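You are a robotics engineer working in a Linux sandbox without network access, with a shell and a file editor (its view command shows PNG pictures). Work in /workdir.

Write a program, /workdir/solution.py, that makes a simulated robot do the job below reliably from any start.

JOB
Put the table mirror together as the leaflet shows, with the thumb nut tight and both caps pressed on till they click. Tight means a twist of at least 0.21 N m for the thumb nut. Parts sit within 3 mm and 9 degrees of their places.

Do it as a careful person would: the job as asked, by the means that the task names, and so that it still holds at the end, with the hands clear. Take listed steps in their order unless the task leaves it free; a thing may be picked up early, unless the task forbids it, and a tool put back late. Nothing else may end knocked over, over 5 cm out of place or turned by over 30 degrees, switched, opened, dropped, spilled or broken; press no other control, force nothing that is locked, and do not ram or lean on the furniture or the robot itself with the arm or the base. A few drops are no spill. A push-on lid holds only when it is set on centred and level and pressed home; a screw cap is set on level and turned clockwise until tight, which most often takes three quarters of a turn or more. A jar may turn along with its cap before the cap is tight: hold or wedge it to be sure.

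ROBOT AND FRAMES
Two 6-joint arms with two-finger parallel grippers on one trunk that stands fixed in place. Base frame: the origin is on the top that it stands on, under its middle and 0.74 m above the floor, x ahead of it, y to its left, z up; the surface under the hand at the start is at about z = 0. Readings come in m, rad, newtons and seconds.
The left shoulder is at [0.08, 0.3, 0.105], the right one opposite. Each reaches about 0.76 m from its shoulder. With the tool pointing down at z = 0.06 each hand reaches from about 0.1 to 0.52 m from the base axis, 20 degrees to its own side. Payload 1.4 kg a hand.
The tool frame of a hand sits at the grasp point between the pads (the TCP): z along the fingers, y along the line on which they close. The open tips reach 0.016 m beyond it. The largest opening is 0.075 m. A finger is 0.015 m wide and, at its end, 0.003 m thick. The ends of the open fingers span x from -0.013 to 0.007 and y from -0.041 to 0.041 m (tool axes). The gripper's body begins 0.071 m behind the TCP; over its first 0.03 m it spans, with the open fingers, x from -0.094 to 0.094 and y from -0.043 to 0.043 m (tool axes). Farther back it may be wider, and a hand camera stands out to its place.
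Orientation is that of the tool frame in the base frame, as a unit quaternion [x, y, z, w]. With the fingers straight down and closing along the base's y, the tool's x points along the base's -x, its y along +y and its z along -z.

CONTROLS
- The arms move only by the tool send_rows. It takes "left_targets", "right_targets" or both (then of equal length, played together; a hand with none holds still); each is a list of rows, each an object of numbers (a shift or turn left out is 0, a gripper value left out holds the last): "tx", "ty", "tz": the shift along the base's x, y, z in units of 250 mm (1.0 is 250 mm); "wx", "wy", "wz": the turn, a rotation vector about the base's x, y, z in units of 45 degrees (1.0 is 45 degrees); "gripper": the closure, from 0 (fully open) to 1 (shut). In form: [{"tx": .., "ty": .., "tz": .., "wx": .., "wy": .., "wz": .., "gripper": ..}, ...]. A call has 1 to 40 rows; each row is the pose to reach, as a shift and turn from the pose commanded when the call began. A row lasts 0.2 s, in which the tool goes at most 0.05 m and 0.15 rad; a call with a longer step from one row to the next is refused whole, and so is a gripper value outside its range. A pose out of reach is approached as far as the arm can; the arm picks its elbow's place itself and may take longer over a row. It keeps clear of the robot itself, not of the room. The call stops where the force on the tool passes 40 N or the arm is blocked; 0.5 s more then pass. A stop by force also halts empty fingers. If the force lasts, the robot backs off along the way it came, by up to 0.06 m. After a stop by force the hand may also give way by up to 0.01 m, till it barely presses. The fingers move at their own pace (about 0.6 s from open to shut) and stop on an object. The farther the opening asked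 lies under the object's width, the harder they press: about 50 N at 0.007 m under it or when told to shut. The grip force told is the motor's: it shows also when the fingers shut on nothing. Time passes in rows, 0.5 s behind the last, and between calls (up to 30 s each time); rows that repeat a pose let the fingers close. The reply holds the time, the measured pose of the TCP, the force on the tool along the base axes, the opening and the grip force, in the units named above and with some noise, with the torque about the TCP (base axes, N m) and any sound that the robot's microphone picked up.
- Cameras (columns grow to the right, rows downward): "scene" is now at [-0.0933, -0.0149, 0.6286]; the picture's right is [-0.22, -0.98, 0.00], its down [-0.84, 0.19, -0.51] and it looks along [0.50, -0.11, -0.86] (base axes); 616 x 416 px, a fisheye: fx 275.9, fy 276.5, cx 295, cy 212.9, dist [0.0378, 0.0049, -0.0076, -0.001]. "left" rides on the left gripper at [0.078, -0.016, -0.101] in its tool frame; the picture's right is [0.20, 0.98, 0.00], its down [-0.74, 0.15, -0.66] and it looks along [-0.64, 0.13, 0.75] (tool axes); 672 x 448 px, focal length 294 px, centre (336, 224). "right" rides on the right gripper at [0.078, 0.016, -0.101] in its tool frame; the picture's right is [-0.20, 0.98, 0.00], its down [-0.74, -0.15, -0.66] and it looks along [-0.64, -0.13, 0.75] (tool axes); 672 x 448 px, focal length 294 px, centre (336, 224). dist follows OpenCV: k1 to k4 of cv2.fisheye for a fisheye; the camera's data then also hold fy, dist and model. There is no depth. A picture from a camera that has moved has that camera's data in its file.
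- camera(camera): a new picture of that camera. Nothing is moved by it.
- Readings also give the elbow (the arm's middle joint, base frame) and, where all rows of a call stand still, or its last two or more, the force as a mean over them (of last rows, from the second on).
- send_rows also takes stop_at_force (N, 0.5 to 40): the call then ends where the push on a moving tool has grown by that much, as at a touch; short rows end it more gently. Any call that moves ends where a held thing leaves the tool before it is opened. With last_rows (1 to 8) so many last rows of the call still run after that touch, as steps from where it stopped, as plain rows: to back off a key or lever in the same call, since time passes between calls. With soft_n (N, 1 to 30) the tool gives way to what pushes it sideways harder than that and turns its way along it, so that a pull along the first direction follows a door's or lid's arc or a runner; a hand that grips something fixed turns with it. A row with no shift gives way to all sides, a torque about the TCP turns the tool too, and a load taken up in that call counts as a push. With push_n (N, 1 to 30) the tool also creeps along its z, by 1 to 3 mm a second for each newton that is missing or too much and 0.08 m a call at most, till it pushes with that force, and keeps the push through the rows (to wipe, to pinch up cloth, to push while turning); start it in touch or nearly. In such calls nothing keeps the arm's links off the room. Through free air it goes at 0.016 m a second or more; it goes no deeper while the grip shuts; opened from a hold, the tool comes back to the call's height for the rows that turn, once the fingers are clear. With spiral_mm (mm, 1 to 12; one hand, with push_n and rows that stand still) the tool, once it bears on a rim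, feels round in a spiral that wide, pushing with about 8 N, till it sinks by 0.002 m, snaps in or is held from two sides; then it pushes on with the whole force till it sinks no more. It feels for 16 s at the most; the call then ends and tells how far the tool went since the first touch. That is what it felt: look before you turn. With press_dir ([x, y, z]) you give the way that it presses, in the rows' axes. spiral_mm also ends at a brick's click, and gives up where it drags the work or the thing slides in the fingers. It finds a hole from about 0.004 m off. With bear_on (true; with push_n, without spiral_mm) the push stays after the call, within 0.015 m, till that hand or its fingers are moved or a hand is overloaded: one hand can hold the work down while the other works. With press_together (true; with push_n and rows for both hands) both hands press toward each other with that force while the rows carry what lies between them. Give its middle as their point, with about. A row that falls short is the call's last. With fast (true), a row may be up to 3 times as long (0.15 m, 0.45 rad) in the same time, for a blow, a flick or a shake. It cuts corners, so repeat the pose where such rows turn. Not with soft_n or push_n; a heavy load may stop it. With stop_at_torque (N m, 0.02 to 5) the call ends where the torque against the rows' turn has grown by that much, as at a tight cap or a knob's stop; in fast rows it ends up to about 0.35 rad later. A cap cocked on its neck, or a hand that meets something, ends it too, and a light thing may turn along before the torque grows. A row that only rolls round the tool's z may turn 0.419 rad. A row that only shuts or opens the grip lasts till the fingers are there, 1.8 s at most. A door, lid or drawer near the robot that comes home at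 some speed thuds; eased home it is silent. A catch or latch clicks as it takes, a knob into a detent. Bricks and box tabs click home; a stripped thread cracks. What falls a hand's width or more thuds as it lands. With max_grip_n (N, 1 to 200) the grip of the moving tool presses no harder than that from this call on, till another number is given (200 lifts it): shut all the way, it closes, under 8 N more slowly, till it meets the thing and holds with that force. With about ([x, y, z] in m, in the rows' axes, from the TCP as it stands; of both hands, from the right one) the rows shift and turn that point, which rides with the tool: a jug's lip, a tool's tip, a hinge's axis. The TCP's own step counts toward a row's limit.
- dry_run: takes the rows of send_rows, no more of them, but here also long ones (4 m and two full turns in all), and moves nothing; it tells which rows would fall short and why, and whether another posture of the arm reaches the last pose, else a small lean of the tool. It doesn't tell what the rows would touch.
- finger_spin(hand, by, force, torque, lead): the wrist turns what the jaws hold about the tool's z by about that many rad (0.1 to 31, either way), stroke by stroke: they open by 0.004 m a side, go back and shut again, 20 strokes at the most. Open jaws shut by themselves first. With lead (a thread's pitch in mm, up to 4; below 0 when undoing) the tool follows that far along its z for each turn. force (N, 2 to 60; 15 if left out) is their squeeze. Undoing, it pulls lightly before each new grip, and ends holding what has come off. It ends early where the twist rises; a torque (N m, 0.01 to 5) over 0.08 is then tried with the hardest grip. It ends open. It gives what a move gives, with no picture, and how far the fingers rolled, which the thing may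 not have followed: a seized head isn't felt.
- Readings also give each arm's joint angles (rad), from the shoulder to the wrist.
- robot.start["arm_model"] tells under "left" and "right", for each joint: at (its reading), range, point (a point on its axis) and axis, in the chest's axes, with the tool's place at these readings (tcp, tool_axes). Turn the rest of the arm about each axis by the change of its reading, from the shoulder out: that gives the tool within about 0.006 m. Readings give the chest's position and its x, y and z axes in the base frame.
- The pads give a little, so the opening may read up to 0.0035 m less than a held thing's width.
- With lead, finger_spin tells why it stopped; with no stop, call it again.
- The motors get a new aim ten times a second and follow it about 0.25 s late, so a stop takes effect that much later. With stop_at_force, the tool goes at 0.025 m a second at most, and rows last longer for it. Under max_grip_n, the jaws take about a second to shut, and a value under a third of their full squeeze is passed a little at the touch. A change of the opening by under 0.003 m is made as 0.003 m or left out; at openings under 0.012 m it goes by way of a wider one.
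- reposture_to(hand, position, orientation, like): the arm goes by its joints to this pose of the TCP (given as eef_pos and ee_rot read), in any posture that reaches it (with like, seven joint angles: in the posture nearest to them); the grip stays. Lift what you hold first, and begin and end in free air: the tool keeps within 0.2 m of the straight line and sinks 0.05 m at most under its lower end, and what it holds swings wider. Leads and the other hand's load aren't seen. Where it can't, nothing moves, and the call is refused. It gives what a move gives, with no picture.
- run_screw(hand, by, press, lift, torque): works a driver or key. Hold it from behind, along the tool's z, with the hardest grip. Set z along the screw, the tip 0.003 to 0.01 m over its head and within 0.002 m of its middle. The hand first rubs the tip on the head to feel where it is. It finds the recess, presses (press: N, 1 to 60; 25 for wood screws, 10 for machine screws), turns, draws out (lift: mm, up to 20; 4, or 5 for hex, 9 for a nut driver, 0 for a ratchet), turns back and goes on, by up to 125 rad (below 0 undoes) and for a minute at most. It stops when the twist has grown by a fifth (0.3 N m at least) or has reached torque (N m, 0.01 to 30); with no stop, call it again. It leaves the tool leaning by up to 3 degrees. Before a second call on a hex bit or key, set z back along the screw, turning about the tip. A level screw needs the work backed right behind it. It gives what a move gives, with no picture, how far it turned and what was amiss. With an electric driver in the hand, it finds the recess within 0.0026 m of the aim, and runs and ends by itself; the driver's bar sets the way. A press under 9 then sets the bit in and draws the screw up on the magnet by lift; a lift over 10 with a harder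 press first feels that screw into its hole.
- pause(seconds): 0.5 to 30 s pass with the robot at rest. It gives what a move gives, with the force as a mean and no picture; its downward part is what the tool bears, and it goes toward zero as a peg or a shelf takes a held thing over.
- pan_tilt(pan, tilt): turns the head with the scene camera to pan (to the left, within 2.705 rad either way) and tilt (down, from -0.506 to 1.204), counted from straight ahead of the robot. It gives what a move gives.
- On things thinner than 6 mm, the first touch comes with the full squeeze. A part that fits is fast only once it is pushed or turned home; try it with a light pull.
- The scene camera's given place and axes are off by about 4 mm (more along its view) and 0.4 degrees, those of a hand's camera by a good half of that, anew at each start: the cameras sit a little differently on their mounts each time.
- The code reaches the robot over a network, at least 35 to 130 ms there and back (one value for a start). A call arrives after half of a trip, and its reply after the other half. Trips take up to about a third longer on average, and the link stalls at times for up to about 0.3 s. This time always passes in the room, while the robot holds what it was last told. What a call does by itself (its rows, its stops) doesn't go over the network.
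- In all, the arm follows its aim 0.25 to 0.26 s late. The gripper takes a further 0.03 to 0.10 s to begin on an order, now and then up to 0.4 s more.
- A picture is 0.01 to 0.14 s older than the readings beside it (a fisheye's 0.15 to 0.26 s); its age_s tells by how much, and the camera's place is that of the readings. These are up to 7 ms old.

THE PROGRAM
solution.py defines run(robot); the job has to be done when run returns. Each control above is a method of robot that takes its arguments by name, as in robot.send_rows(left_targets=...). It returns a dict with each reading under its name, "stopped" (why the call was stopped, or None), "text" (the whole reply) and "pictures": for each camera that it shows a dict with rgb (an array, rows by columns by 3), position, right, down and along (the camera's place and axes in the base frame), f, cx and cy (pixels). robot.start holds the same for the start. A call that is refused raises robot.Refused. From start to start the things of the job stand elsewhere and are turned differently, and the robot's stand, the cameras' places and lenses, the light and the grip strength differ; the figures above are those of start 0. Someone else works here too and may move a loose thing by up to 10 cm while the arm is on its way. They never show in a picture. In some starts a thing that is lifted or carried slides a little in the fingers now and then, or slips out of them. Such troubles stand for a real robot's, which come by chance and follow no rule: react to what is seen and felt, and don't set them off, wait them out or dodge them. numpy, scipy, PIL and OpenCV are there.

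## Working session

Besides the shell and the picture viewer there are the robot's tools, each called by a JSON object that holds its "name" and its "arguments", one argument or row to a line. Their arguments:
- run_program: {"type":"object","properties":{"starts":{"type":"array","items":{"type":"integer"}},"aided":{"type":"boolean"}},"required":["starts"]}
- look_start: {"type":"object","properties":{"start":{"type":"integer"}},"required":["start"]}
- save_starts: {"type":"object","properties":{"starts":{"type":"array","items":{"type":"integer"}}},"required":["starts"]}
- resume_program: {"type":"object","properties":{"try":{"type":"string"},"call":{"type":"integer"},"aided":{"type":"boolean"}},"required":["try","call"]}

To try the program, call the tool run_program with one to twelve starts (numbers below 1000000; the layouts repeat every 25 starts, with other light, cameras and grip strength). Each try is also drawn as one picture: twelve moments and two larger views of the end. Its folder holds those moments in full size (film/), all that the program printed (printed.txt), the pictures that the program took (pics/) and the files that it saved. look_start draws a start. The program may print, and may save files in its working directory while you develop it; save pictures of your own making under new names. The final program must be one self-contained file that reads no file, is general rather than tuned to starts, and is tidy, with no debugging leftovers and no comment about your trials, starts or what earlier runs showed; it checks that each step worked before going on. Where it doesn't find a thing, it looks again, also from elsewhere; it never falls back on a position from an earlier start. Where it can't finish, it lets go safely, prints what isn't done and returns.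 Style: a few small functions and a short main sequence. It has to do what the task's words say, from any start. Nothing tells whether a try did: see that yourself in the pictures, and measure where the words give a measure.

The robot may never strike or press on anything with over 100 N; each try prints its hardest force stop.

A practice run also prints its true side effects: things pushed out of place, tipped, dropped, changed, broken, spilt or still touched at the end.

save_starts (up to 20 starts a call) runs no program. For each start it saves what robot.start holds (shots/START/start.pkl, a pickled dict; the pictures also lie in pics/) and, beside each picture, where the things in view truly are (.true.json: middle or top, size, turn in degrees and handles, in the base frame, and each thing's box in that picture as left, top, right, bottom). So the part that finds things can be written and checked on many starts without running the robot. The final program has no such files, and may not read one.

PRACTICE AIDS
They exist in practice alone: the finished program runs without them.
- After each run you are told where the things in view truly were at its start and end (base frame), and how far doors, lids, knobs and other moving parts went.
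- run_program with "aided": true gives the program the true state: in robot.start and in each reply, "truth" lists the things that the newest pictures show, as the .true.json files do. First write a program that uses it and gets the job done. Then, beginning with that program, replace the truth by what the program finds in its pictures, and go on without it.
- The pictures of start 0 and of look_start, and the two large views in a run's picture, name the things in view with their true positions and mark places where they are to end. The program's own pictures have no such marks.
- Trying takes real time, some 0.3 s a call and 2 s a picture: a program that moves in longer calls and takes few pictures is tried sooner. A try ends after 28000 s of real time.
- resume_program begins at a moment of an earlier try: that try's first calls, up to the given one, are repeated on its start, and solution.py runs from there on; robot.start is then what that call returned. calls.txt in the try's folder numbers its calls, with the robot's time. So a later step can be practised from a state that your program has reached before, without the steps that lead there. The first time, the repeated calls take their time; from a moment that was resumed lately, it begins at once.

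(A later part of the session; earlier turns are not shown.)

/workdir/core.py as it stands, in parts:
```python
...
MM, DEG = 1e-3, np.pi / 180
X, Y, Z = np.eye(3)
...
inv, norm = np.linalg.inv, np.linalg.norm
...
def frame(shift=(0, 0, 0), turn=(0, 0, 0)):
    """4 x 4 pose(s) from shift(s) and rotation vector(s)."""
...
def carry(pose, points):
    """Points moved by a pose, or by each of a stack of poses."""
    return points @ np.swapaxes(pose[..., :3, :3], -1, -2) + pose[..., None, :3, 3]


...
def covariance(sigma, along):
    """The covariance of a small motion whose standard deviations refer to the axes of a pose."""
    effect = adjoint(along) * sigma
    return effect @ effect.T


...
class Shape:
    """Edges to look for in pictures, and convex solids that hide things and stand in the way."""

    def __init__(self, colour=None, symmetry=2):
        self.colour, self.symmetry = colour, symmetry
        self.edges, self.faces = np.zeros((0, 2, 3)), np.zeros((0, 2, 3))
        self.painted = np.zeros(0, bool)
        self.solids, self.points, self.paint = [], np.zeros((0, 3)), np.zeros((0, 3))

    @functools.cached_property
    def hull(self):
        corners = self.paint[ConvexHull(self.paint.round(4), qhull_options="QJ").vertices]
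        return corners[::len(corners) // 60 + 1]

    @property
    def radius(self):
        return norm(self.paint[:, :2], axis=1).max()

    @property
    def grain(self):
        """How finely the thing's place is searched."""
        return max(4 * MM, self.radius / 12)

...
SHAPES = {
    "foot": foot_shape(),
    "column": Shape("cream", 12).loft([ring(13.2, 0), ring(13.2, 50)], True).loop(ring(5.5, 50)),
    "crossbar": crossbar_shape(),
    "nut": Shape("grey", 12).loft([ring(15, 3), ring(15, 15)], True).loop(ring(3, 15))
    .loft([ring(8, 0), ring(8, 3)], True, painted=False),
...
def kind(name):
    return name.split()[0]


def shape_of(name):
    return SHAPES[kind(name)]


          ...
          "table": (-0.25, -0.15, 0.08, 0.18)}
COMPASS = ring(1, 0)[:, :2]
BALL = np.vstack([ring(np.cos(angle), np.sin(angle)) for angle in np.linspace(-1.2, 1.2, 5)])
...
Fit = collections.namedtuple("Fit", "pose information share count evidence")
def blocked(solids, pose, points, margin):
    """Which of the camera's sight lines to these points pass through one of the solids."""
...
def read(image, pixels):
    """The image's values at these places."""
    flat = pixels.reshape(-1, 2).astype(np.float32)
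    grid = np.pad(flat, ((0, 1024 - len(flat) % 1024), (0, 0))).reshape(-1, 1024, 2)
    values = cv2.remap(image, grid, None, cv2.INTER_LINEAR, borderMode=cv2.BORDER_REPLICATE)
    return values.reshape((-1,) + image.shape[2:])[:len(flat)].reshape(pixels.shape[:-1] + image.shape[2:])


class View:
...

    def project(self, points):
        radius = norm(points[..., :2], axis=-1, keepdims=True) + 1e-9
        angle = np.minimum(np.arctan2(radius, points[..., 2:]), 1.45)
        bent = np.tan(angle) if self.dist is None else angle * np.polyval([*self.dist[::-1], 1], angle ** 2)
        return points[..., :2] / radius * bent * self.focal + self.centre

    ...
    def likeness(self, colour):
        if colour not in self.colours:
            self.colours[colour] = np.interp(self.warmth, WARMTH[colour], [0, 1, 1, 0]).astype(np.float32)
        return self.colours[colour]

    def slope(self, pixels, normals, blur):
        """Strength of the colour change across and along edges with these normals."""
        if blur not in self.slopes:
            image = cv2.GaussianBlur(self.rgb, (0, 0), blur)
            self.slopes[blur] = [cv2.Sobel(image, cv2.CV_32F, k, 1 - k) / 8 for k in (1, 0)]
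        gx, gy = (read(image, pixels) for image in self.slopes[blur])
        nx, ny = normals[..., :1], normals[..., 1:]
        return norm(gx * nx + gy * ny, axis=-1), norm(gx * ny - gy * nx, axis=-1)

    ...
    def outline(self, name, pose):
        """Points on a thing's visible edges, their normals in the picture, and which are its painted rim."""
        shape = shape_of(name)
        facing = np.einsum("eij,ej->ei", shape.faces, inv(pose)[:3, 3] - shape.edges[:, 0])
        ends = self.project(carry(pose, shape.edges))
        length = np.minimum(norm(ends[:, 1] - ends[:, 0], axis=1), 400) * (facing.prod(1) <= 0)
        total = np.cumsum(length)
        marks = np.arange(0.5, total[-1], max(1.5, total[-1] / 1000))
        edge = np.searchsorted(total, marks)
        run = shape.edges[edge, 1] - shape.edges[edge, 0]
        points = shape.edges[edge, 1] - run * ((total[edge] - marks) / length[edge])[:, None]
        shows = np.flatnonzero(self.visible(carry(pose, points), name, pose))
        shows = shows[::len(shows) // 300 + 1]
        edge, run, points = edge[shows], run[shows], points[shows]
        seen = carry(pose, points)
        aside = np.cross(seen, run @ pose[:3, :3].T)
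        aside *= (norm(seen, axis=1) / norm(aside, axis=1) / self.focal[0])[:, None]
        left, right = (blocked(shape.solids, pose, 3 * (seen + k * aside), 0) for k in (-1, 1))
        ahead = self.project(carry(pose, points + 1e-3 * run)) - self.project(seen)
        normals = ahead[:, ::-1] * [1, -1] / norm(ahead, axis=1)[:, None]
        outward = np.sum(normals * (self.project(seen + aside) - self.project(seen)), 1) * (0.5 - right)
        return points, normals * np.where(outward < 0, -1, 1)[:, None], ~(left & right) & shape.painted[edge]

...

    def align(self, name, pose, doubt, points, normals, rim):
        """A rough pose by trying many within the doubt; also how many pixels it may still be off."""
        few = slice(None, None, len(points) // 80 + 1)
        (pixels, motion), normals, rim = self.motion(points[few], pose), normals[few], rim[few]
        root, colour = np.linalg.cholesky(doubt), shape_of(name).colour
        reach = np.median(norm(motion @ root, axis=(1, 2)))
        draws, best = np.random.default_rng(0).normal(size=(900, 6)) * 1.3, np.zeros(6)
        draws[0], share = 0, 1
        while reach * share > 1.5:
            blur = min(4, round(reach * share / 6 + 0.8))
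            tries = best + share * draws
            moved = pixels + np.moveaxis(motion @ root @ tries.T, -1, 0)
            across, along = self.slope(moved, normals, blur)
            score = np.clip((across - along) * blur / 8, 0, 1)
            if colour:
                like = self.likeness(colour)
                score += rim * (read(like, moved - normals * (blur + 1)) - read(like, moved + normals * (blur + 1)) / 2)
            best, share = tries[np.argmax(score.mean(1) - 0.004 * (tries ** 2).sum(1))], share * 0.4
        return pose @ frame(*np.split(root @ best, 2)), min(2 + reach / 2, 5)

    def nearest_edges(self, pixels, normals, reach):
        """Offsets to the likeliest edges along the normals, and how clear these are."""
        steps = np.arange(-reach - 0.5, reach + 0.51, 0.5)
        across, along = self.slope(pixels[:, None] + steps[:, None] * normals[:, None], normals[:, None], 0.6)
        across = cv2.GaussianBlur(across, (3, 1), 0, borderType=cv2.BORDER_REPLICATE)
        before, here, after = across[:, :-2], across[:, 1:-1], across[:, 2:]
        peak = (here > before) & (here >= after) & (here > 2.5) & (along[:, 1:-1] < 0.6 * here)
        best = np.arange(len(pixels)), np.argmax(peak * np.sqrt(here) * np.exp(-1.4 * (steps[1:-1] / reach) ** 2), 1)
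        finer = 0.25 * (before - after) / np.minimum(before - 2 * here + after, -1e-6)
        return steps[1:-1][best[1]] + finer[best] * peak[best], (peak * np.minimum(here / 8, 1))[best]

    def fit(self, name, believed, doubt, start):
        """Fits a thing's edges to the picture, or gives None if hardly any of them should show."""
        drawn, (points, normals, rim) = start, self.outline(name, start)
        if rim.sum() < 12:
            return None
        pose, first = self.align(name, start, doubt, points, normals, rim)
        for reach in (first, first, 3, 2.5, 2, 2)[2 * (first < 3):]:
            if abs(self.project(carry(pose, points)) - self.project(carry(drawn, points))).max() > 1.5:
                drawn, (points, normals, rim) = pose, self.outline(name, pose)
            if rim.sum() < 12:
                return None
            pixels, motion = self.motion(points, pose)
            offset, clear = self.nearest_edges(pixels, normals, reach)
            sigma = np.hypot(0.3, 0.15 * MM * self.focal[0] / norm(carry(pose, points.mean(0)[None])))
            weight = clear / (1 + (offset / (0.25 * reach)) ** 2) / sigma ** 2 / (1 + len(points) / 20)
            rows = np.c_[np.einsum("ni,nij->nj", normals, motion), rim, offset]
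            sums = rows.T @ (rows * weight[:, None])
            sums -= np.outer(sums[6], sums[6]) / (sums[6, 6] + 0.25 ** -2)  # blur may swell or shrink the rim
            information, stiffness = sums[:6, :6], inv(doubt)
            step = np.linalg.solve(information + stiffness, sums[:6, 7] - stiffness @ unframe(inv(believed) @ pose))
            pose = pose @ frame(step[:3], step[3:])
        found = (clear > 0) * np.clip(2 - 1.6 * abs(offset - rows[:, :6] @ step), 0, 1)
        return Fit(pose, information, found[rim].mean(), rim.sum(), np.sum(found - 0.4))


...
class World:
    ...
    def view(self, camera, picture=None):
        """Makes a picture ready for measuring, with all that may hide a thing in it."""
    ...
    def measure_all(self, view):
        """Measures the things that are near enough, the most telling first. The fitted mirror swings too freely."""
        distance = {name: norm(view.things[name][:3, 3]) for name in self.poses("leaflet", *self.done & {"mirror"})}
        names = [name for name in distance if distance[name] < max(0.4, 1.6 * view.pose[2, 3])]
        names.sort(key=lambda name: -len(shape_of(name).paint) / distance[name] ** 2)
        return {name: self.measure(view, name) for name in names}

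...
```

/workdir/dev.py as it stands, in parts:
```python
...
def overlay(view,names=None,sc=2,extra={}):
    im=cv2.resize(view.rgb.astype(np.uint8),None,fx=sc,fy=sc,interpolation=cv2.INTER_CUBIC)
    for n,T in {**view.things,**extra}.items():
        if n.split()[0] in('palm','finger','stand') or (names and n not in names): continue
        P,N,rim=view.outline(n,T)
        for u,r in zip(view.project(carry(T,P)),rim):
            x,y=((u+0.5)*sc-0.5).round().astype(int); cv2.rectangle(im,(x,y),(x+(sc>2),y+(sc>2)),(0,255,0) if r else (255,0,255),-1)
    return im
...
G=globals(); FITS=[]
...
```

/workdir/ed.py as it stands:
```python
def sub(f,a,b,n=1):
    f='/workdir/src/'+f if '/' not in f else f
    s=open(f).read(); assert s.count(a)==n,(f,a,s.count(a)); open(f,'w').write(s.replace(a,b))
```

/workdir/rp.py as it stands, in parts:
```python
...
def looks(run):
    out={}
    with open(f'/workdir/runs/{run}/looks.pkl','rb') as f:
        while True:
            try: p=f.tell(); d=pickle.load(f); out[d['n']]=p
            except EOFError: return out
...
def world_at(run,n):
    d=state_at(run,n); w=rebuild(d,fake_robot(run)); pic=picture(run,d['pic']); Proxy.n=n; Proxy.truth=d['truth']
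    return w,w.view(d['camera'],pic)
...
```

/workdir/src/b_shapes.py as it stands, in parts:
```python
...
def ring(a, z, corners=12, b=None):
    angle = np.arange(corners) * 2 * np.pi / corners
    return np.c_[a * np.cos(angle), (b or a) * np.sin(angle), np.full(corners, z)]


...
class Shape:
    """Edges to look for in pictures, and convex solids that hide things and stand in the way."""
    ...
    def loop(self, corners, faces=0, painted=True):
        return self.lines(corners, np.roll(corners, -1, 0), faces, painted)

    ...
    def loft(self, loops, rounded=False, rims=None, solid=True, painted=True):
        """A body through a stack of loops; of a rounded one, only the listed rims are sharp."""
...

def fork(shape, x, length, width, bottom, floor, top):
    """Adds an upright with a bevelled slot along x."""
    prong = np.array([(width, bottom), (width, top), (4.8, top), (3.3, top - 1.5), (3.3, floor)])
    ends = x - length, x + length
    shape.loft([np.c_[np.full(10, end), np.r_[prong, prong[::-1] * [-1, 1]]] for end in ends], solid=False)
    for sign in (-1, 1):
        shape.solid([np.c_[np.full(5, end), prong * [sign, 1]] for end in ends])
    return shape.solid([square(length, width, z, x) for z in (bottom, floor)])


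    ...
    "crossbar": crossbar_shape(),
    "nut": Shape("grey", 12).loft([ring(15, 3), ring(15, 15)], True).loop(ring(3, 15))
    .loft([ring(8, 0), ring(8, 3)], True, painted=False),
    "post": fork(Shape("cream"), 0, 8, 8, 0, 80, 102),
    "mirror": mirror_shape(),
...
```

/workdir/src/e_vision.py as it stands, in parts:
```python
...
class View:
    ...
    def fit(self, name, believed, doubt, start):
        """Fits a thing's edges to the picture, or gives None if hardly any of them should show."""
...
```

View /tmp/a.png

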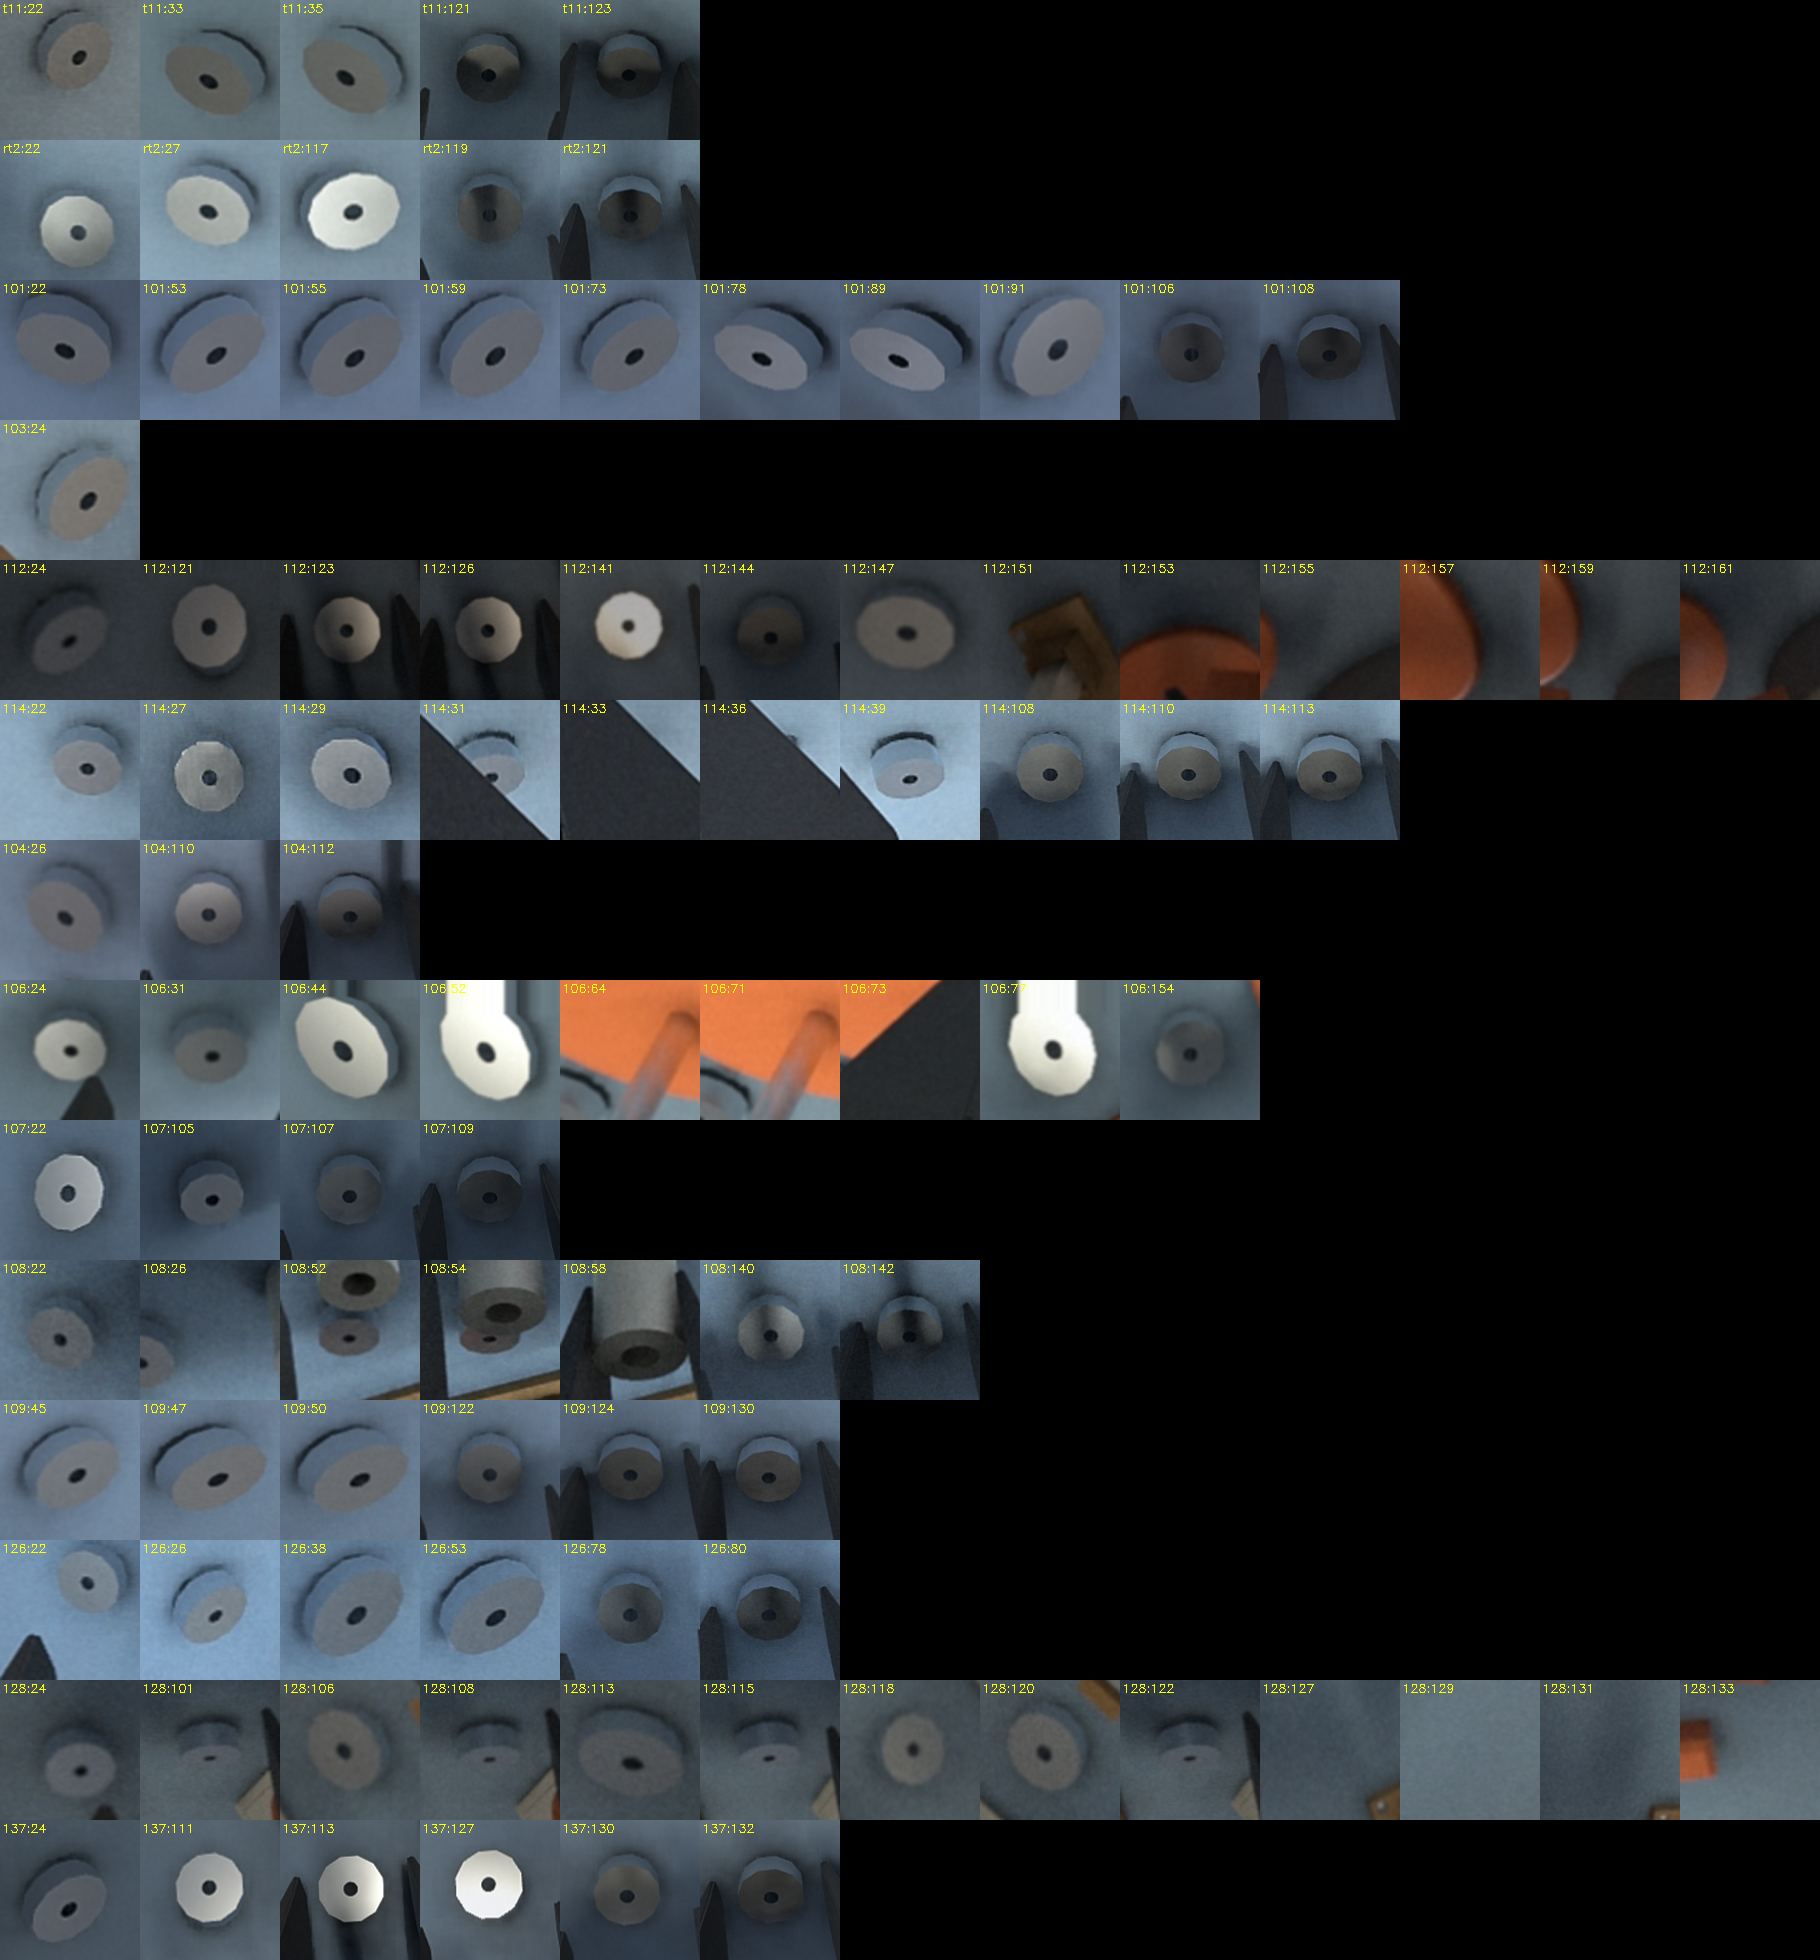

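```bash
cd /workdir; cat > t_noise.py <<'E'
from rp import *
runs=[r.split('/')[-2] for r in sorted(glob.glob('runs/*/looks.pkl'))]
for run in runs:
    out=[]
    for cam in ('scene','left','right'):
        fs=sorted(glob.glob(f'runs/{run}/pics/*_{cam}.png')); im=np.array(Image.open(fs[min(len(fs)-1,4)]).convert('RGB')).astype(np.float32)
        g=cv2.Sobel(cv2.GaussianBlur(im,(0,0),0.6),cv2.CV_32F,1,0)/8; L=im.mean(2); a=norm(g,axis=2); b=norm(cv2.blur(g,(1,5)),axis=2)
        out.append(f'{cam[0]} L{np.median(L):.0f} all {np.median(a):.2f}/{np.median(b):.2f} dark {np.median(a[L<45]):.2f} mid {np.median(a[(L>70)&(L<130)]):.2f} hi {np.median(a[L>130]):.2f}')
    print(run[-3:],' | '.join(out))
E
timeout 500 python t_noise.py 2>/dev/null
```

```text
t11 s L87 all 1.06/0.92 dark 1.03 mid 0.98 hi 1.13 | l L114 all 0.75/0.62 dark 0.75 mid 0.74 hi 0.68 | r L72 all 1.44/1.17 dark 1.34 mid 1.51 hi 1.37
rt2 s L97 all 1.63/1.35 dark 1.58 mid 1.58 hi 1.52 | l L113 all 0.70/0.59 dark 0.69 mid 0.80 hi 0.58 | r L133 all 1.01/0.84 dark 1.02 mid 1.53 hi 0.88
101 s L105 all 1.53/1.29 dark 1.52 mid 1.48 hi 1.49 | l L95 all 1.47/1.18 dark 1.50 mid 1.42 hi 1.99 | r L112 all 0.62/0.53 dark 0.65 mid 0.65 hi 0.51
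103 s L106 all 1.31/1.13 dark 1.20 mid 1.24 hi 1.31 | l L109 all 0.67/0.55 dark 0.63 mid 0.63 hi 1.01 | r L119 all 0.95/0.78 dark 0.97 mid 1.11 hi 0.83
112 s L111 all 1.06/0.92 dark 1.12 mid 0.98 hi 1.06 | l L100 all 1.20/1.00 dark 1.28 mid 1.27 hi 1.05 | r L54 all 0.77/0.62 dark 0.89 mid 0.75 hi nan
114 s L116 all 1.04/0.95 dark 0.86 mid 1.02 hi 0.96 | l L139 all 1.42/1.15 dark 1.43 mid 1.94 hi 1.29 | r L156 all 1.43/1.20 dark 1.68 mid 1.67 hi 1.38
104 s L104 all 0.97/0.86 dark 0.77 mid 0.92 hi 0.96 | l L129 all 0.77/0.62 dark 0.88 mid 0.92 hi 0.66 | r L100 all 0.80/0.68 dark 0.75 mid 0.81 hi 0.72
106 s L82 all 1.44/1.19 dark 1.49 mid 1.33 hi 1.87 | l L106 all 0.91/0.75 dark 0.90 mid 0.91 hi 0.86 | r L122 all 0.70/0.59 dark 0.74 mid 0.83 hi 0.60
107 s L98 all 0.93/0.82 dark 0.82 mid 0.85 hi 1.19 | l L109 all 0.81/0.67 dark 0.93 mid 0.78 hi 0.75 | r L107 all 0.71/0.59 dark 0.72 mid 0.68 hi 0.71
108 s L108 all 0.92/0.84 dark 0.65 mid 0.86 hi 0.98 | l L97 all 0.79/0.66 dark 0.80 mid 1.02 hi 0.64 | r L128 all 1.56/1.28 dark 1.49 mid 1.87 hi 1.41
109 s L103 all 0.77/0.70 dark 0.65 mid 0.70 hi 0.96 | l L106 all 1.50/1.20 dark 1.43 mid 1.50 hi 1.40 | r L109 all 0.88/0.72 dark 0.86 mid 0.90 hi 0.77
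126 s L112 all 1.64/1.38 dark 1.50 mid 1.68 hi 1.53 | l L130 all 0.91/0.76 dark 1.06 mid 1.09 hi 0.81 | r L115 all 1.31/1.07 dark 1.24 mid 1.34 hi 1.26
128 s L94 all 1.01/0.89 dark 1.05 mid 0.92 hi 1.08 | l L76 all 0.60/0.51 dark 0.61 mid 0.60 hi 2.17 | r L88 all 1.28/1.04 dark 1.25 mid 1.23 hi 1.01
137 s L85 all 1.16/1.00 dark 1.19 mid 1.06 hi 1.72 | l L102 all 1.09/0.88 dark 1.17 mid 1.04 hi 1.46 | r L79 all 0.54/0.45 dark 0.56 mid 0.50 hi 1.69
```

```bash
cd /workdir; cp -r src src_v3; cp core.py core_v3.py; python - <<'E'
from ed import sub
s=open('src/e_vision.py').read()
a=s.index('    def align(self'); b=s.index('    def nearest_edges')
new='''    def align(self, group, pose, doubt):
        """Tries many poses, within the doubt, of a frame that carries a group of things.

        Gives the one that suits the picture best, how many pixels were in doubt, and roughly what it tells.
        """
        marks = []
        for name, place in group.items():
            points, normals, rim = (part[::len(part) // 80 + 1] for part in self.outline(name, place))
            marks.append((carry(inv(pose) @ place, points), normals, rim > 0, np.full(len(rim), kind(name))))
        points, normals, rim, kinds = map(np.concatenate, zip(*marks))
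        if rim.sum() < 8:
            return pose, 0, None
        motion, root, rng = self.motion(points, pose)[1], np.linalg.cholesky(doubt), np.random.default_rng(0)
        reach, best, share = np.median(norm(motion @ root, axis=(1, 2))), np.zeros((1, 6)), 1
        while reach * share > 1.5:
            blur, count = min(4, round(reach * share / 6 + 0.8)), int(np.clip(100 * reach * share, 500, 2000))
            tries = np.r_[best, best[rng.integers(len(best), size=count)] + 1.3 * share * rng.normal(size=(count, 6))]
            moved = self.project(carry(pose @ frame(*np.split(tries @ root.T, 2, 1)), points))
            across, along = (norm(part, axis=-1) for part in self.slope(moved, normals, blur))
            score = np.clip((across - along) * blur / 8, 0, 1)
            for name in set(kinds[rim]) - {"hand"}:
                like, own = self.likeness(SHAPES[name].colour), rim & (kinds == name)
                inner, outer = (read(like, moved[:, own] + normals[own] * k * (blur + 1)) for k in (-1, 1))
                score[:, own] += inner - outer / 2
            best, share = tries[np.argsort(0.004 * (tries ** 2).sum(1) - score.mean(1))[:6]], share * 0.5
        rows = np.einsum("ni,nij->nj", normals, motion)
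        return pose @ frame(*np.split(root @ best[0], 2)), reach, rows.T @ rows / len(rows) / 2 ** 2

'''
s=s[:a]+new+s[b:]
open('src/e_vision.py','w').write(s)
sub('e_vision.py','''        """Strength of the colour change across and along edges with these normals."""''','''        """The colour's change across and along edges with these normals."""''')
sub('e_vision.py','return norm(gx * nx + gy * ny, axis=-1), norm(gx * ny - gy * nx, axis=-1)','return gx * nx + gy * ny, gx * ny - gy * nx')
sub('e_vision.py','''        across, along = self.slope(pixels[:, None] + steps[:, None] * normals[:, None], normals[:, None], 0.6)
''','''        apart = pixels[:, None] - pixels
        beside = (norm(apart, axis=-1) < WIN) & (abs((apart * normals).sum(-1)) < 0.8) & (normals @ normals.T > 0.85)
        across, along = (norm(np.tensordot(np.float32(beside / beside.sum(1)[:, None]), part, 1), axis=-1) for part in
                         self.slope(pixels[:, None] + steps[:, None] * normals[:, None], normals[:, None], BLUR))
''')
sub('e_vision.py','(here > 2.5)','(here > THR * self.grain)')
sub('e_vision.py','''    def project(self, points):''','''    @functools.cached_property
    def grain(self):
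        """How much the colour changes from pixel to pixel where there is no edge."""
        return np.median(norm(self.slope(np.mgrid[9:600:9, 9:400:9].T, X[:2], BLUR)[0], axis=-1))

    def project(self, points):''')
sub('e_vision.py','''        drawn, (points, normals, rim) = start, self.outline(name, start)
        if rim.sum() < 12:
            return None
        pose, first = self.align(name, start, doubt, points, normals, rim)
        for reach in (first, first, 3, 2.5, 2, 2)[2 * (first < 3):]:
            if abs(self.project(carry(pose, points)) - self.project(carry(drawn, points))).max() > 1.5:
                drawn, (points, normals, rim) = pose, self.outline(name, pose)
            if rim.sum() < 12:
                return None
''','''        pose, reach, _ = self.align({name: start}, start, doubt)
        drawn, (points, normals, rim), first = pose, self.outline(name, pose), min(2 + reach / 2, 5)
        for reach in (first, first, 3, 2.5, 2, 2)[2 * (first < 3):]:
            if len(points) and abs(self.project(carry(pose, points)) - self.project(carry(drawn, points))).max() > 1.5:
                drawn, (points, normals, rim) = pose, self.outline(name, pose)
            if np.count_nonzero(rim) < 12:
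                return None
''')
sub('e_vision.py','rim, offset]','rim == 1, offset]')
sub('e_vision.py','''        return Fit(pose, information, found[rim].mean(), rim.sum(), np.sum(found - 0.4))''','''        lit = (found > 0) | (np.max([read(self.smooth, pixels + k * normals) for k in (-2, 2)], (0, 2)) > DARK)
        return Fit(pose, information, found @ rim / (lit @ rim + 1e-9), lit @ (rim > 0) + 1e-9, lit @ (found - 0.4))''')
sub('e_vision.py','COMPASS =','WIN, BLUR, THR, DARK = 5, 0.6, 1.6, 45\nCOMPASS =')
sub('e_vision.py','''        return points, normals * np.where(outward < 0, -1, 1)[:, None], ~(left & right) & shape.painted[edge]''','''        rim = ~(left & right)
        for other, place in self.things.items():
            if other != name and shape.colour == shape_of(other).colour == "orange":
                rim &= ~blocked(shape_of(other).solids, place, 3 * seen, 0)
        return points, normals * np.where(outward < 0, -1, 1)[:, None], shape.weights[edge] * (rim | (shape.weights[edge] > 1))''')
E
grep -n "painted" src/*.py
```

```text
src/b_shapes.py:29:        self.painted = np.zeros(0, bool)
src/b_shapes.py:46:    def lines(self, starts, ends, faces=0, painted=True):
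src/b_shapes.py:51:        self.painted = np.r_[self.painted, [painted] * len(edges)]
src/b_shapes.py:54:    def loop(self, corners, faces=0, painted=True):
src/b_shapes.py:55:        return self.lines(corners, np.roll(corners, -1, 0), faces, painted)
src/b_shapes.py:57:    def solid(self, corners, painted=True):
src/b_shapes.py:63:        self.paint = np.r_[self.paint, points] if painted else self.paint
src/b_shapes.py:66:    def loft(self, loops, rounded=False, rims=None, solid=True, painted=True):
src/b_shapes.py:73:            self.loop(loop, 0 if rims is None or k in rims else np.stack(normals[k:k + 2], 1), painted)
src/b_shapes.py:75:                self.lines(loops[k - 1], loop, np.stack([np.roll(normals[k], 1, 0), normals[k]], 1) * rounded, painted)
src/b_shapes.py:76:        return self.solid(loops, painted) if solid else self
src/b_shapes.py:78:    def box(self, a, b, bottom, top, x=0, y=0, painted=True):
src/b_shapes.py:79:        return self.loft([square(a, b, bottom, x, y), square(a, b, top, x, y)], painted=painted)
src/b_shapes.py:85:    shape.loft([ring(5, 15.7, 16), ring(5, 64.5, 16)], True, painted=False)
src/b_shapes.py:86:    shape.box(3.6, 3.6, 64.5, 74.5, painted=False)
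src/b_shapes.py:87:    return shape.loft([ring(2.9, 74.5), ring(2.9, 86), ring(1.9, 87)], True, [], painted=False)
src/b_shapes.py:115:        shape.loop(circle(60, 6.3 * sign)).loft([np.c_[np.full(8, x * sign), tab] for x in (71, 87)], painted=False)
src/b_shapes.py:116:        shape.solid([ring(6, x * sign)[:, ::-1] for x in (66, 70)], painted=False)
src/b_shapes.py:146:    .loft([ring(8, 0), ring(8, 3)], True, painted=False),
src/e_vision.py:139:        """Points on a thing's visible edges, their normals in the picture, and which are its painted rim."""
```

```bash
cd /workdir; python - <<'E'
from ed import sub
sub('b_shapes.py','''        self.painted = np.zeros(0, bool)
''','''        self.painted, self.stress = np.zeros(0, bool), np.zeros(0)
''')
sub('b_shapes.py','''        self.painted = np.r_[self.painted, [painted] * len(edges)]
        return self
''','''        self.painted, self.stress = np.r_[self.painted, [painted] * len(edges)], np.r_[self.stress, [0] * len(edges)]
        return self

    def stressed(self, corners, stress):
        """A loop that counts so much toward telling the thing, though it is not its outline."""
        self.loop(corners).stress[-len(corners):] = stress
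        return self
''')
sub('b_shapes.py','''    "nut": Shape("grey", 12).loft([ring(15, 3), ring(15, 15)], True).loop(ring(3, 15))
    .loft([ring(8, 0), ring(8, 3)], True, painted=False),
''','''    "nut": nut_shape(),
''')
sub('b_shapes.py','''def fork(''','''def nut_shape():
    """The nut's sides mirror the table, so it is told by its ends and its hole."""
    shape = Shape("grey", 12).loft([ring(15, 3), ring(15, 15)], True).loft([ring(8, 0), ring(8, 3)], True, painted=False)
    shape.stress[12:24] = 1
    shape.paint = shape.paint[abs(shape.paint[:, 2] - 9 * MM) > 4.5 * MM]
    return shape.stressed(ring(3, 15), 6).stressed(ring(3, 0), 6)


def fork(''')
sub('e_vision.py','''shape.weights[edge] * (rim | (shape.weights[edge] > 1))''','''rim, rim + shape.stress[edge]''')
sub('e_vision.py','rim = ~(left & right)\n','rim = ~(left & right) & shape.painted[edge]\n')
sub('e_vision.py','''"""Points on a thing's visible edges, their normals in the picture, and which are its painted rim."""''','''"""Points on a thing's visible edges, their normals in the picture, which are its rim, and how much each tells."""''')
sub('e_vision.py','points, normals, rim = (part[::len(part) // 80 + 1]','points, normals, rim, _ = (part[::len(part) // 80 + 1]')
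sub('e_vision.py','normals, rim > 0, np.full','normals, rim, np.full')
sub('e_vision.py','drawn, (points, normals, rim), first =','drawn, (points, normals, rim, tells), first =')
sub('e_vision.py','drawn, (points, normals, rim) = pose','drawn, (points, normals, rim, tells) = pose')
sub('e_vision.py','np.count_nonzero(rim) < 12','np.count_nonzero(tells) < 12')
sub('e_vision.py','rim == 1, offset]','rim, offset]')
sub('e_vision.py','found @ rim / (lit @ rim + 1e-9), lit @ (rim > 0) + 1e-9, lit @ (found - 0.4))','found @ tells / (lit @ tells + 1e-9), sum(lit * tells > 0) + 1e-9, lit @ (found - 0.4))')
s=open('dev.py').read().replace('P,N,rim=view.outline(n,T)','P,N,rim=view.outline(n,T)[:3]'); open('dev.py','w').write(s)
E
python build.py
cat > t_edges.py <<'E'
"""share of true fits and of deliberately wrong fits, for several edge settings"""
from rp import *
import multiprocessing as mp
G['print']=lambda *a,**k:None
GOOD={'025_start11':999,'025_start2':999,'026_start114':999,'027_start104':300,'027_start107':333,'027_start108':78,'027_start109':999,'027_start126':200,'027_start128':123,'027_start137':999,'026_start112':148,'026_start101':110}
SETS=eval(sys.argv[1])
def job(a):
    run,n=a; w,v=world_at(run,n); out=[]; rng=np.random.default_rng(n)
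    globals().update(WIN=5,BLUR=0.6,THR=1.6,DARK=45)
    seen=w.measure_all(v)
    for name in seen:
        if seen[name] is None or name in w.unsure: continue
        T=v.things[name]; d=norm(T[:3,3])/294; doubt=covariance(np.r_[[d]*3,[d/shape_of(name).radius/2]*3],np.eye(4)); a=rng.uniform(0,6.28)
        Tw=frame(np.array([np.cos(a),np.sin(a),0])*d*9)@T; row=[]
        for s in SETS:
            globals().update(zip(('WIN','BLUR','THR','DARK'),s)); v.__dict__.pop('grain',None)
            f=v.fit(name,T,doubt,T); g=v.fit(name,Tw,doubt,Tw)
            row.append((f.share if f else np.nan,g.share if g else np.nan,f.count if f else 0,g.count if g else 0))
        out.append((run,n,v.camera[0]=='s',kind(name)+('H' if w.belief.parent[name] in w.arms else ''),row))
    return out
if __name__=='__main__':
    jobs=[(r,n) for r,m in GOOD.items() for n in list(looks(r))[4::int(sys.argv[2])] if n<m]
    res=sum(mp.Pool(2).map(job,jobs,4),[]); pickle.dump(res,open('/tmp/edges.pkl','wb')); del G['print']
    for sc in (0,1):
      for k in sorted({r[3] for r in res}):
        A=np.array([r[4] for r in res if r[3]==k and r[2]==sc])
        if len(A)<5: continue
        print('ns'[sc],f'{k:9s}{len(A):4d}',' | '.join('%2.0f %2.0f /%2.0f %2.0f'%(*np.nanpercentile(A[:,j,0],[5,50])*99,*np.nanpercentile(A[:,j,1],[50,95])*99) for j in range(len(SETS))))
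E
time timeout 580 python t_edges.py "[(0.1,0.6,2.3,0),(5,0.6,1.6,0),(5,0.6,1.6,45),(5,0.6,2.2,45),(8,0.6,1.6,45),(6,0.9,1.8,45)]" 4
```

```text
n cap        97 83 94 /33 65 | 83 94 /33 65 | 83 94 /33 65 | 83 94 /33 65 | 83 94 /33 65 | 83 94 /33 65
n capH       13 84 92 /24 48 | 84 92 /24 48 | 84 92 /24 48 | 84 92 /24 48 | 84 92 /24 48 | 84 92 /24 48
n column     81 77 95 /59 96 | 77 95 /59 96 | 77 95 /59 96 | 77 95 /59 96 | 77 95 /59 96 | 77 95 /59 96
n columnH    10 69 96 /24 57 | 69 96 /24 57 | 69 96 /24 57 | 69 96 /24 57 | 69 96 /24 57 | 69 96 /24 57
n crossbar   90 75 94 /48 97 | 75 94 /48 97 | 75 94 /48 97 | 75 94 /48 97 | 75 94 /48 97 | 75 94 /48 97
n crossbarH   8 87 91 /28 71 | 87 91 /28 71 | 87 91 /28 71 | 87 91 /28 71 | 87 91 /28 71 | 87 91 /28 71
n foot       99 71 99 /26 64 | 71 99 /26 64 | 71 99 /26 64 | 71 99 /26 64 | 71 99 /26 64 | 71 99 /26 64
n footH       9 88 96 /20 27 | 88 96 /20 27 | 88 96 /20 27 | 88 96 /20 27 | 88 96 /20 27 | 88 96 /20 27
n holder     63 85 95 /50 76 | 85 95 /50 76 | 85 95 /50 76 | 85 95 /50 76 | 85 95 /50 76 | 85 95 /50 76
n mirror     41 59 89 /41 83 | 59 89 /41 83 | 59 89 /41 83 | 59 89 /41 83 | 59 89 /41 83 | 59 89 /41 83
n mirrorH     8 73 88 /44 64 | 73 88 /44 64 | 73 88 /44 64 | 73 88 /44 64 | 73 88 /44 64 | 73 88 /44 64
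n nut        76 77 92 /32 85 | 77 92 /32 85 | 77 92 /32 85 | 77 92 /32 85 | 77 92 /32 85 | 77 92 /32 85
n nutH        8 78 90 /26 34 | 78 90 /26 34 | 78 90 /26 34 | 78 90 /26 34 | 78 90 /26 34 | 78 90 /26 34
n post      103 70 89 /73 95 | 70 89 /73 95 | 70 89 /73 95 | 70 89 /73 95 | 70 89 /73 95 | 70 89 /73 95
n postH      11 76 89 /45 85 | 76 89 /45 85 | 76 89 /45 85 | 76 89 /45 85 | 76 89 /45 85 | 76 89 /45 85
n rack       46 72 93 /50 75 | 72 93 /50 75 | 72 93 /50 75 | 72 93 /50 75 | 72 93 /50 75 | 72 93 /50 75
s cap        23 88 93 /20 69 | 88 93 /20 69 | 88 93 /20 69 | 88 93 /20 69 | 88 93 /20 69 | 88 93 /20 69
s column     16 75 92 /63 87 | 75 92 /63 87 | 75 92 /63 87 | 75 92 /63 87 | 75 92 /63 87 | 75 92 /63 87
s crossbar   27 58 78 /24 50 | 58 78 /24 50 | 58 78 /24 50 | 58 78 /24 50 | 58 78 /24 50 | 58 78 /24 50
s foot       27 87 95 /29 44 | 87 95 /29 44 | 87 95 /29 44 | 87 95 /29 44 | 87 95 /29 44 | 87 95 /29 44
s holder     22 86 91 /28 57 | 86 91 /28 57 | 86 91 /28 57 | 86 91 /28 57 | 86 91 /28 57 | 86 91 /28 57
s mirror     14 25 75 /24 58 | 25 75 /24 58 | 25 75 /24 58 | 25 75 /24 58 | 25 75 /24 58 | 25 75 /24 58
s nut        18 31 83 /18 34 | 31 83 /18 34 | 31 83 /18 34 | 31 83 /18 34 | 31 83 /18 34 | 31 83 /18 34
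s post       41 46 71 /60 89 | 46 71 /60 89 | 46 71 /60 89 | 46 71 /60 89 | 46 71 /60 89 | 46 71 /60 89
s rack       16 23 78 /23 52 | 23 78 /23 52 | 23 78 /23 52 | 23 78 /23 52 | 23 78 /23 52 | 23 78 /23 52
real	9m27.296s
user	18m44.022s
sys	0m0.891s
```

```bash
cd /workdir; cat > t_prof.py <<'E'
from rp import *
import cProfile,pstats
ws=[world_at('027_start137',n) for n in list(looks('027_start137'))[10:60:6]]
t=time.time(); pr=cProfile.Profile(); pr.enable()
for w,v in ws: w.measure_all(v)
pr.disable(); print((time.time()-t)/len(ws)); pstats.Stats(pr).sort_stats('cumtime').print_stats(18)
E
timeout 100 python t_prof.py | tail -28 | cut -c1-150
```

```text
0.35752389166090226
         2423377 function calls (2309152 primitive calls) in 3.218 seconds

   Ordered by: cumulative time
   List reduced from 306 to 18 due to restriction <18>

   ncalls  tottime  percall  cumtime  percall filename:lineno(function)
        9    0.000    0.000    3.218    0.358 <string>:915(measure_all)
   144/72    0.000    0.000    3.197    0.044 <string>:2039(<lambda>)
       72    0.001    0.000    3.197    0.044 <string>:2047(_)
       72    0.002    0.000    3.162    0.044 <string>:902(measure)
       72    0.000    0.000    2.362    0.033 <string>:2044(_)
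       72    0.020    0.000    2.361    0.033 <string>:695(fit)
      146    0.024    0.000    1.265    0.009 <string>:620(outline)
     2808    0.248    0.000    1.115    0.000 <string>:496(blocked)
      150    0.056    0.000    1.017    0.007 <string>:562(visible)
       72    0.016    0.000    0.899    0.012 <string>:653(align)
      214    0.138    0.001    0.638    0.003 <string>:681(nearest_edges)
4008/1399    0.036    0.000    0.620    0.000 <string>:425(locate)
      364    0.004    0.000    0.506    0.001 <string>:444(relate)
    65207    0.481    0.000    0.481    0.000 {method 'reduce' of 'numpy.ufunc' objects}
       44    0.015    0.000    0.386    0.009 <string>:453(settle)
```

```bash
cd /workdir; sed -i 's/globals().update/G.update/' t_edges.py; sed -i 's/Tw=frame(np.array(\[np.cos(a),np.sin(a),0\])\*d\*9)@T/Tw=frame(np.array([np.cos(a),np.sin(a),0])*d*16)@T/' t_edges.py; export OMP_NUM_THREADS=1 OPENBLAS_NUM_THREADS=1; time timeout 580 python t_edges.py "[(0.1,0.6,2.3,0),(5,0.6,1.6,45),(5,0.6,2.4,45),(7,0.9,2.2,45)]" 7
```

```text
n cap        67 78 89 /16 39 | 86 94 /19 48 | 86 94 /14 44 | 86 94 /16 49
n capH        6 67 86 / 8 22 | 77 94 /12 18 | 77 94 / 8 19 | 74 92 / 7 18
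n column     50 77 91 /26 65 | 80 95 /29 71 | 80 95 /28 71 | 76 94 /26 72
n crossbar   54 71 91 /17 79 | 74 94 /23 85 | 74 94 /18 85 | 71 93 /19 89
n foot       59 83 97 /16 26 | 82 98 /17 28 | 82 98 /14 24 | 80 98 /13 23
n holder     43 73 89 /23 55 | 77 94 /27 64 | 77 94 /20 59 | 73 94 /25 58
n mirror     25 65 90 /23 49 | 68 94 /23 55 | 68 94 /23 54 | 67 92 /21 59
n mirrorH     5 79 85 /12 17 | 79 89 /20 24 | 79 89 /14 17 | 78 87 / 9 12
n nut        50 62 87 /16 40 | 72 92 /22 62 | 72 92 /18 62 | 69 90 /18 49
n post       53 69 89 /31 93 | 71 91 /36 98 | 71 91 /37 98 | 66 89 /35 96
n postH      12 64 86 /25 53 | 69 91 /29 64 | 68 91 /26 63 | 67 89 /30 63
n rack       29 82 88 /24 61 | 83 93 /27 64 | 83 93 /24 62 | 84 93 /20 68
s cap         5 57 67 /24 35 | 70 89 /34 69 | 70 89 /34 69 | 66 89 /25 68
s crossbar    6 53 65 /24 34 | 56 73 /30 40 | 56 73 /29 40 | 55 67 /34 43
s foot        6 88 89 /12 18 | 90 96 /14 20 | 90 96 /13 18 | 91 96 /12 20
s holder      5 75 82 / 6 13 | 85 91 / 6 12 | 85 91 / 6 14 | 85 92 /10 13
s post        6 34 62 /20 44 | 50 77 /26 57 | 50 76 /27 57 | 46 74 /27 53
s rack        5 66 79 /16 29 | 70 91 /20 39 | 70 91 /21 39 | 70 87 /20 41
real	2m1.623s
user	3m51.740s
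sys	0m0.789s
```

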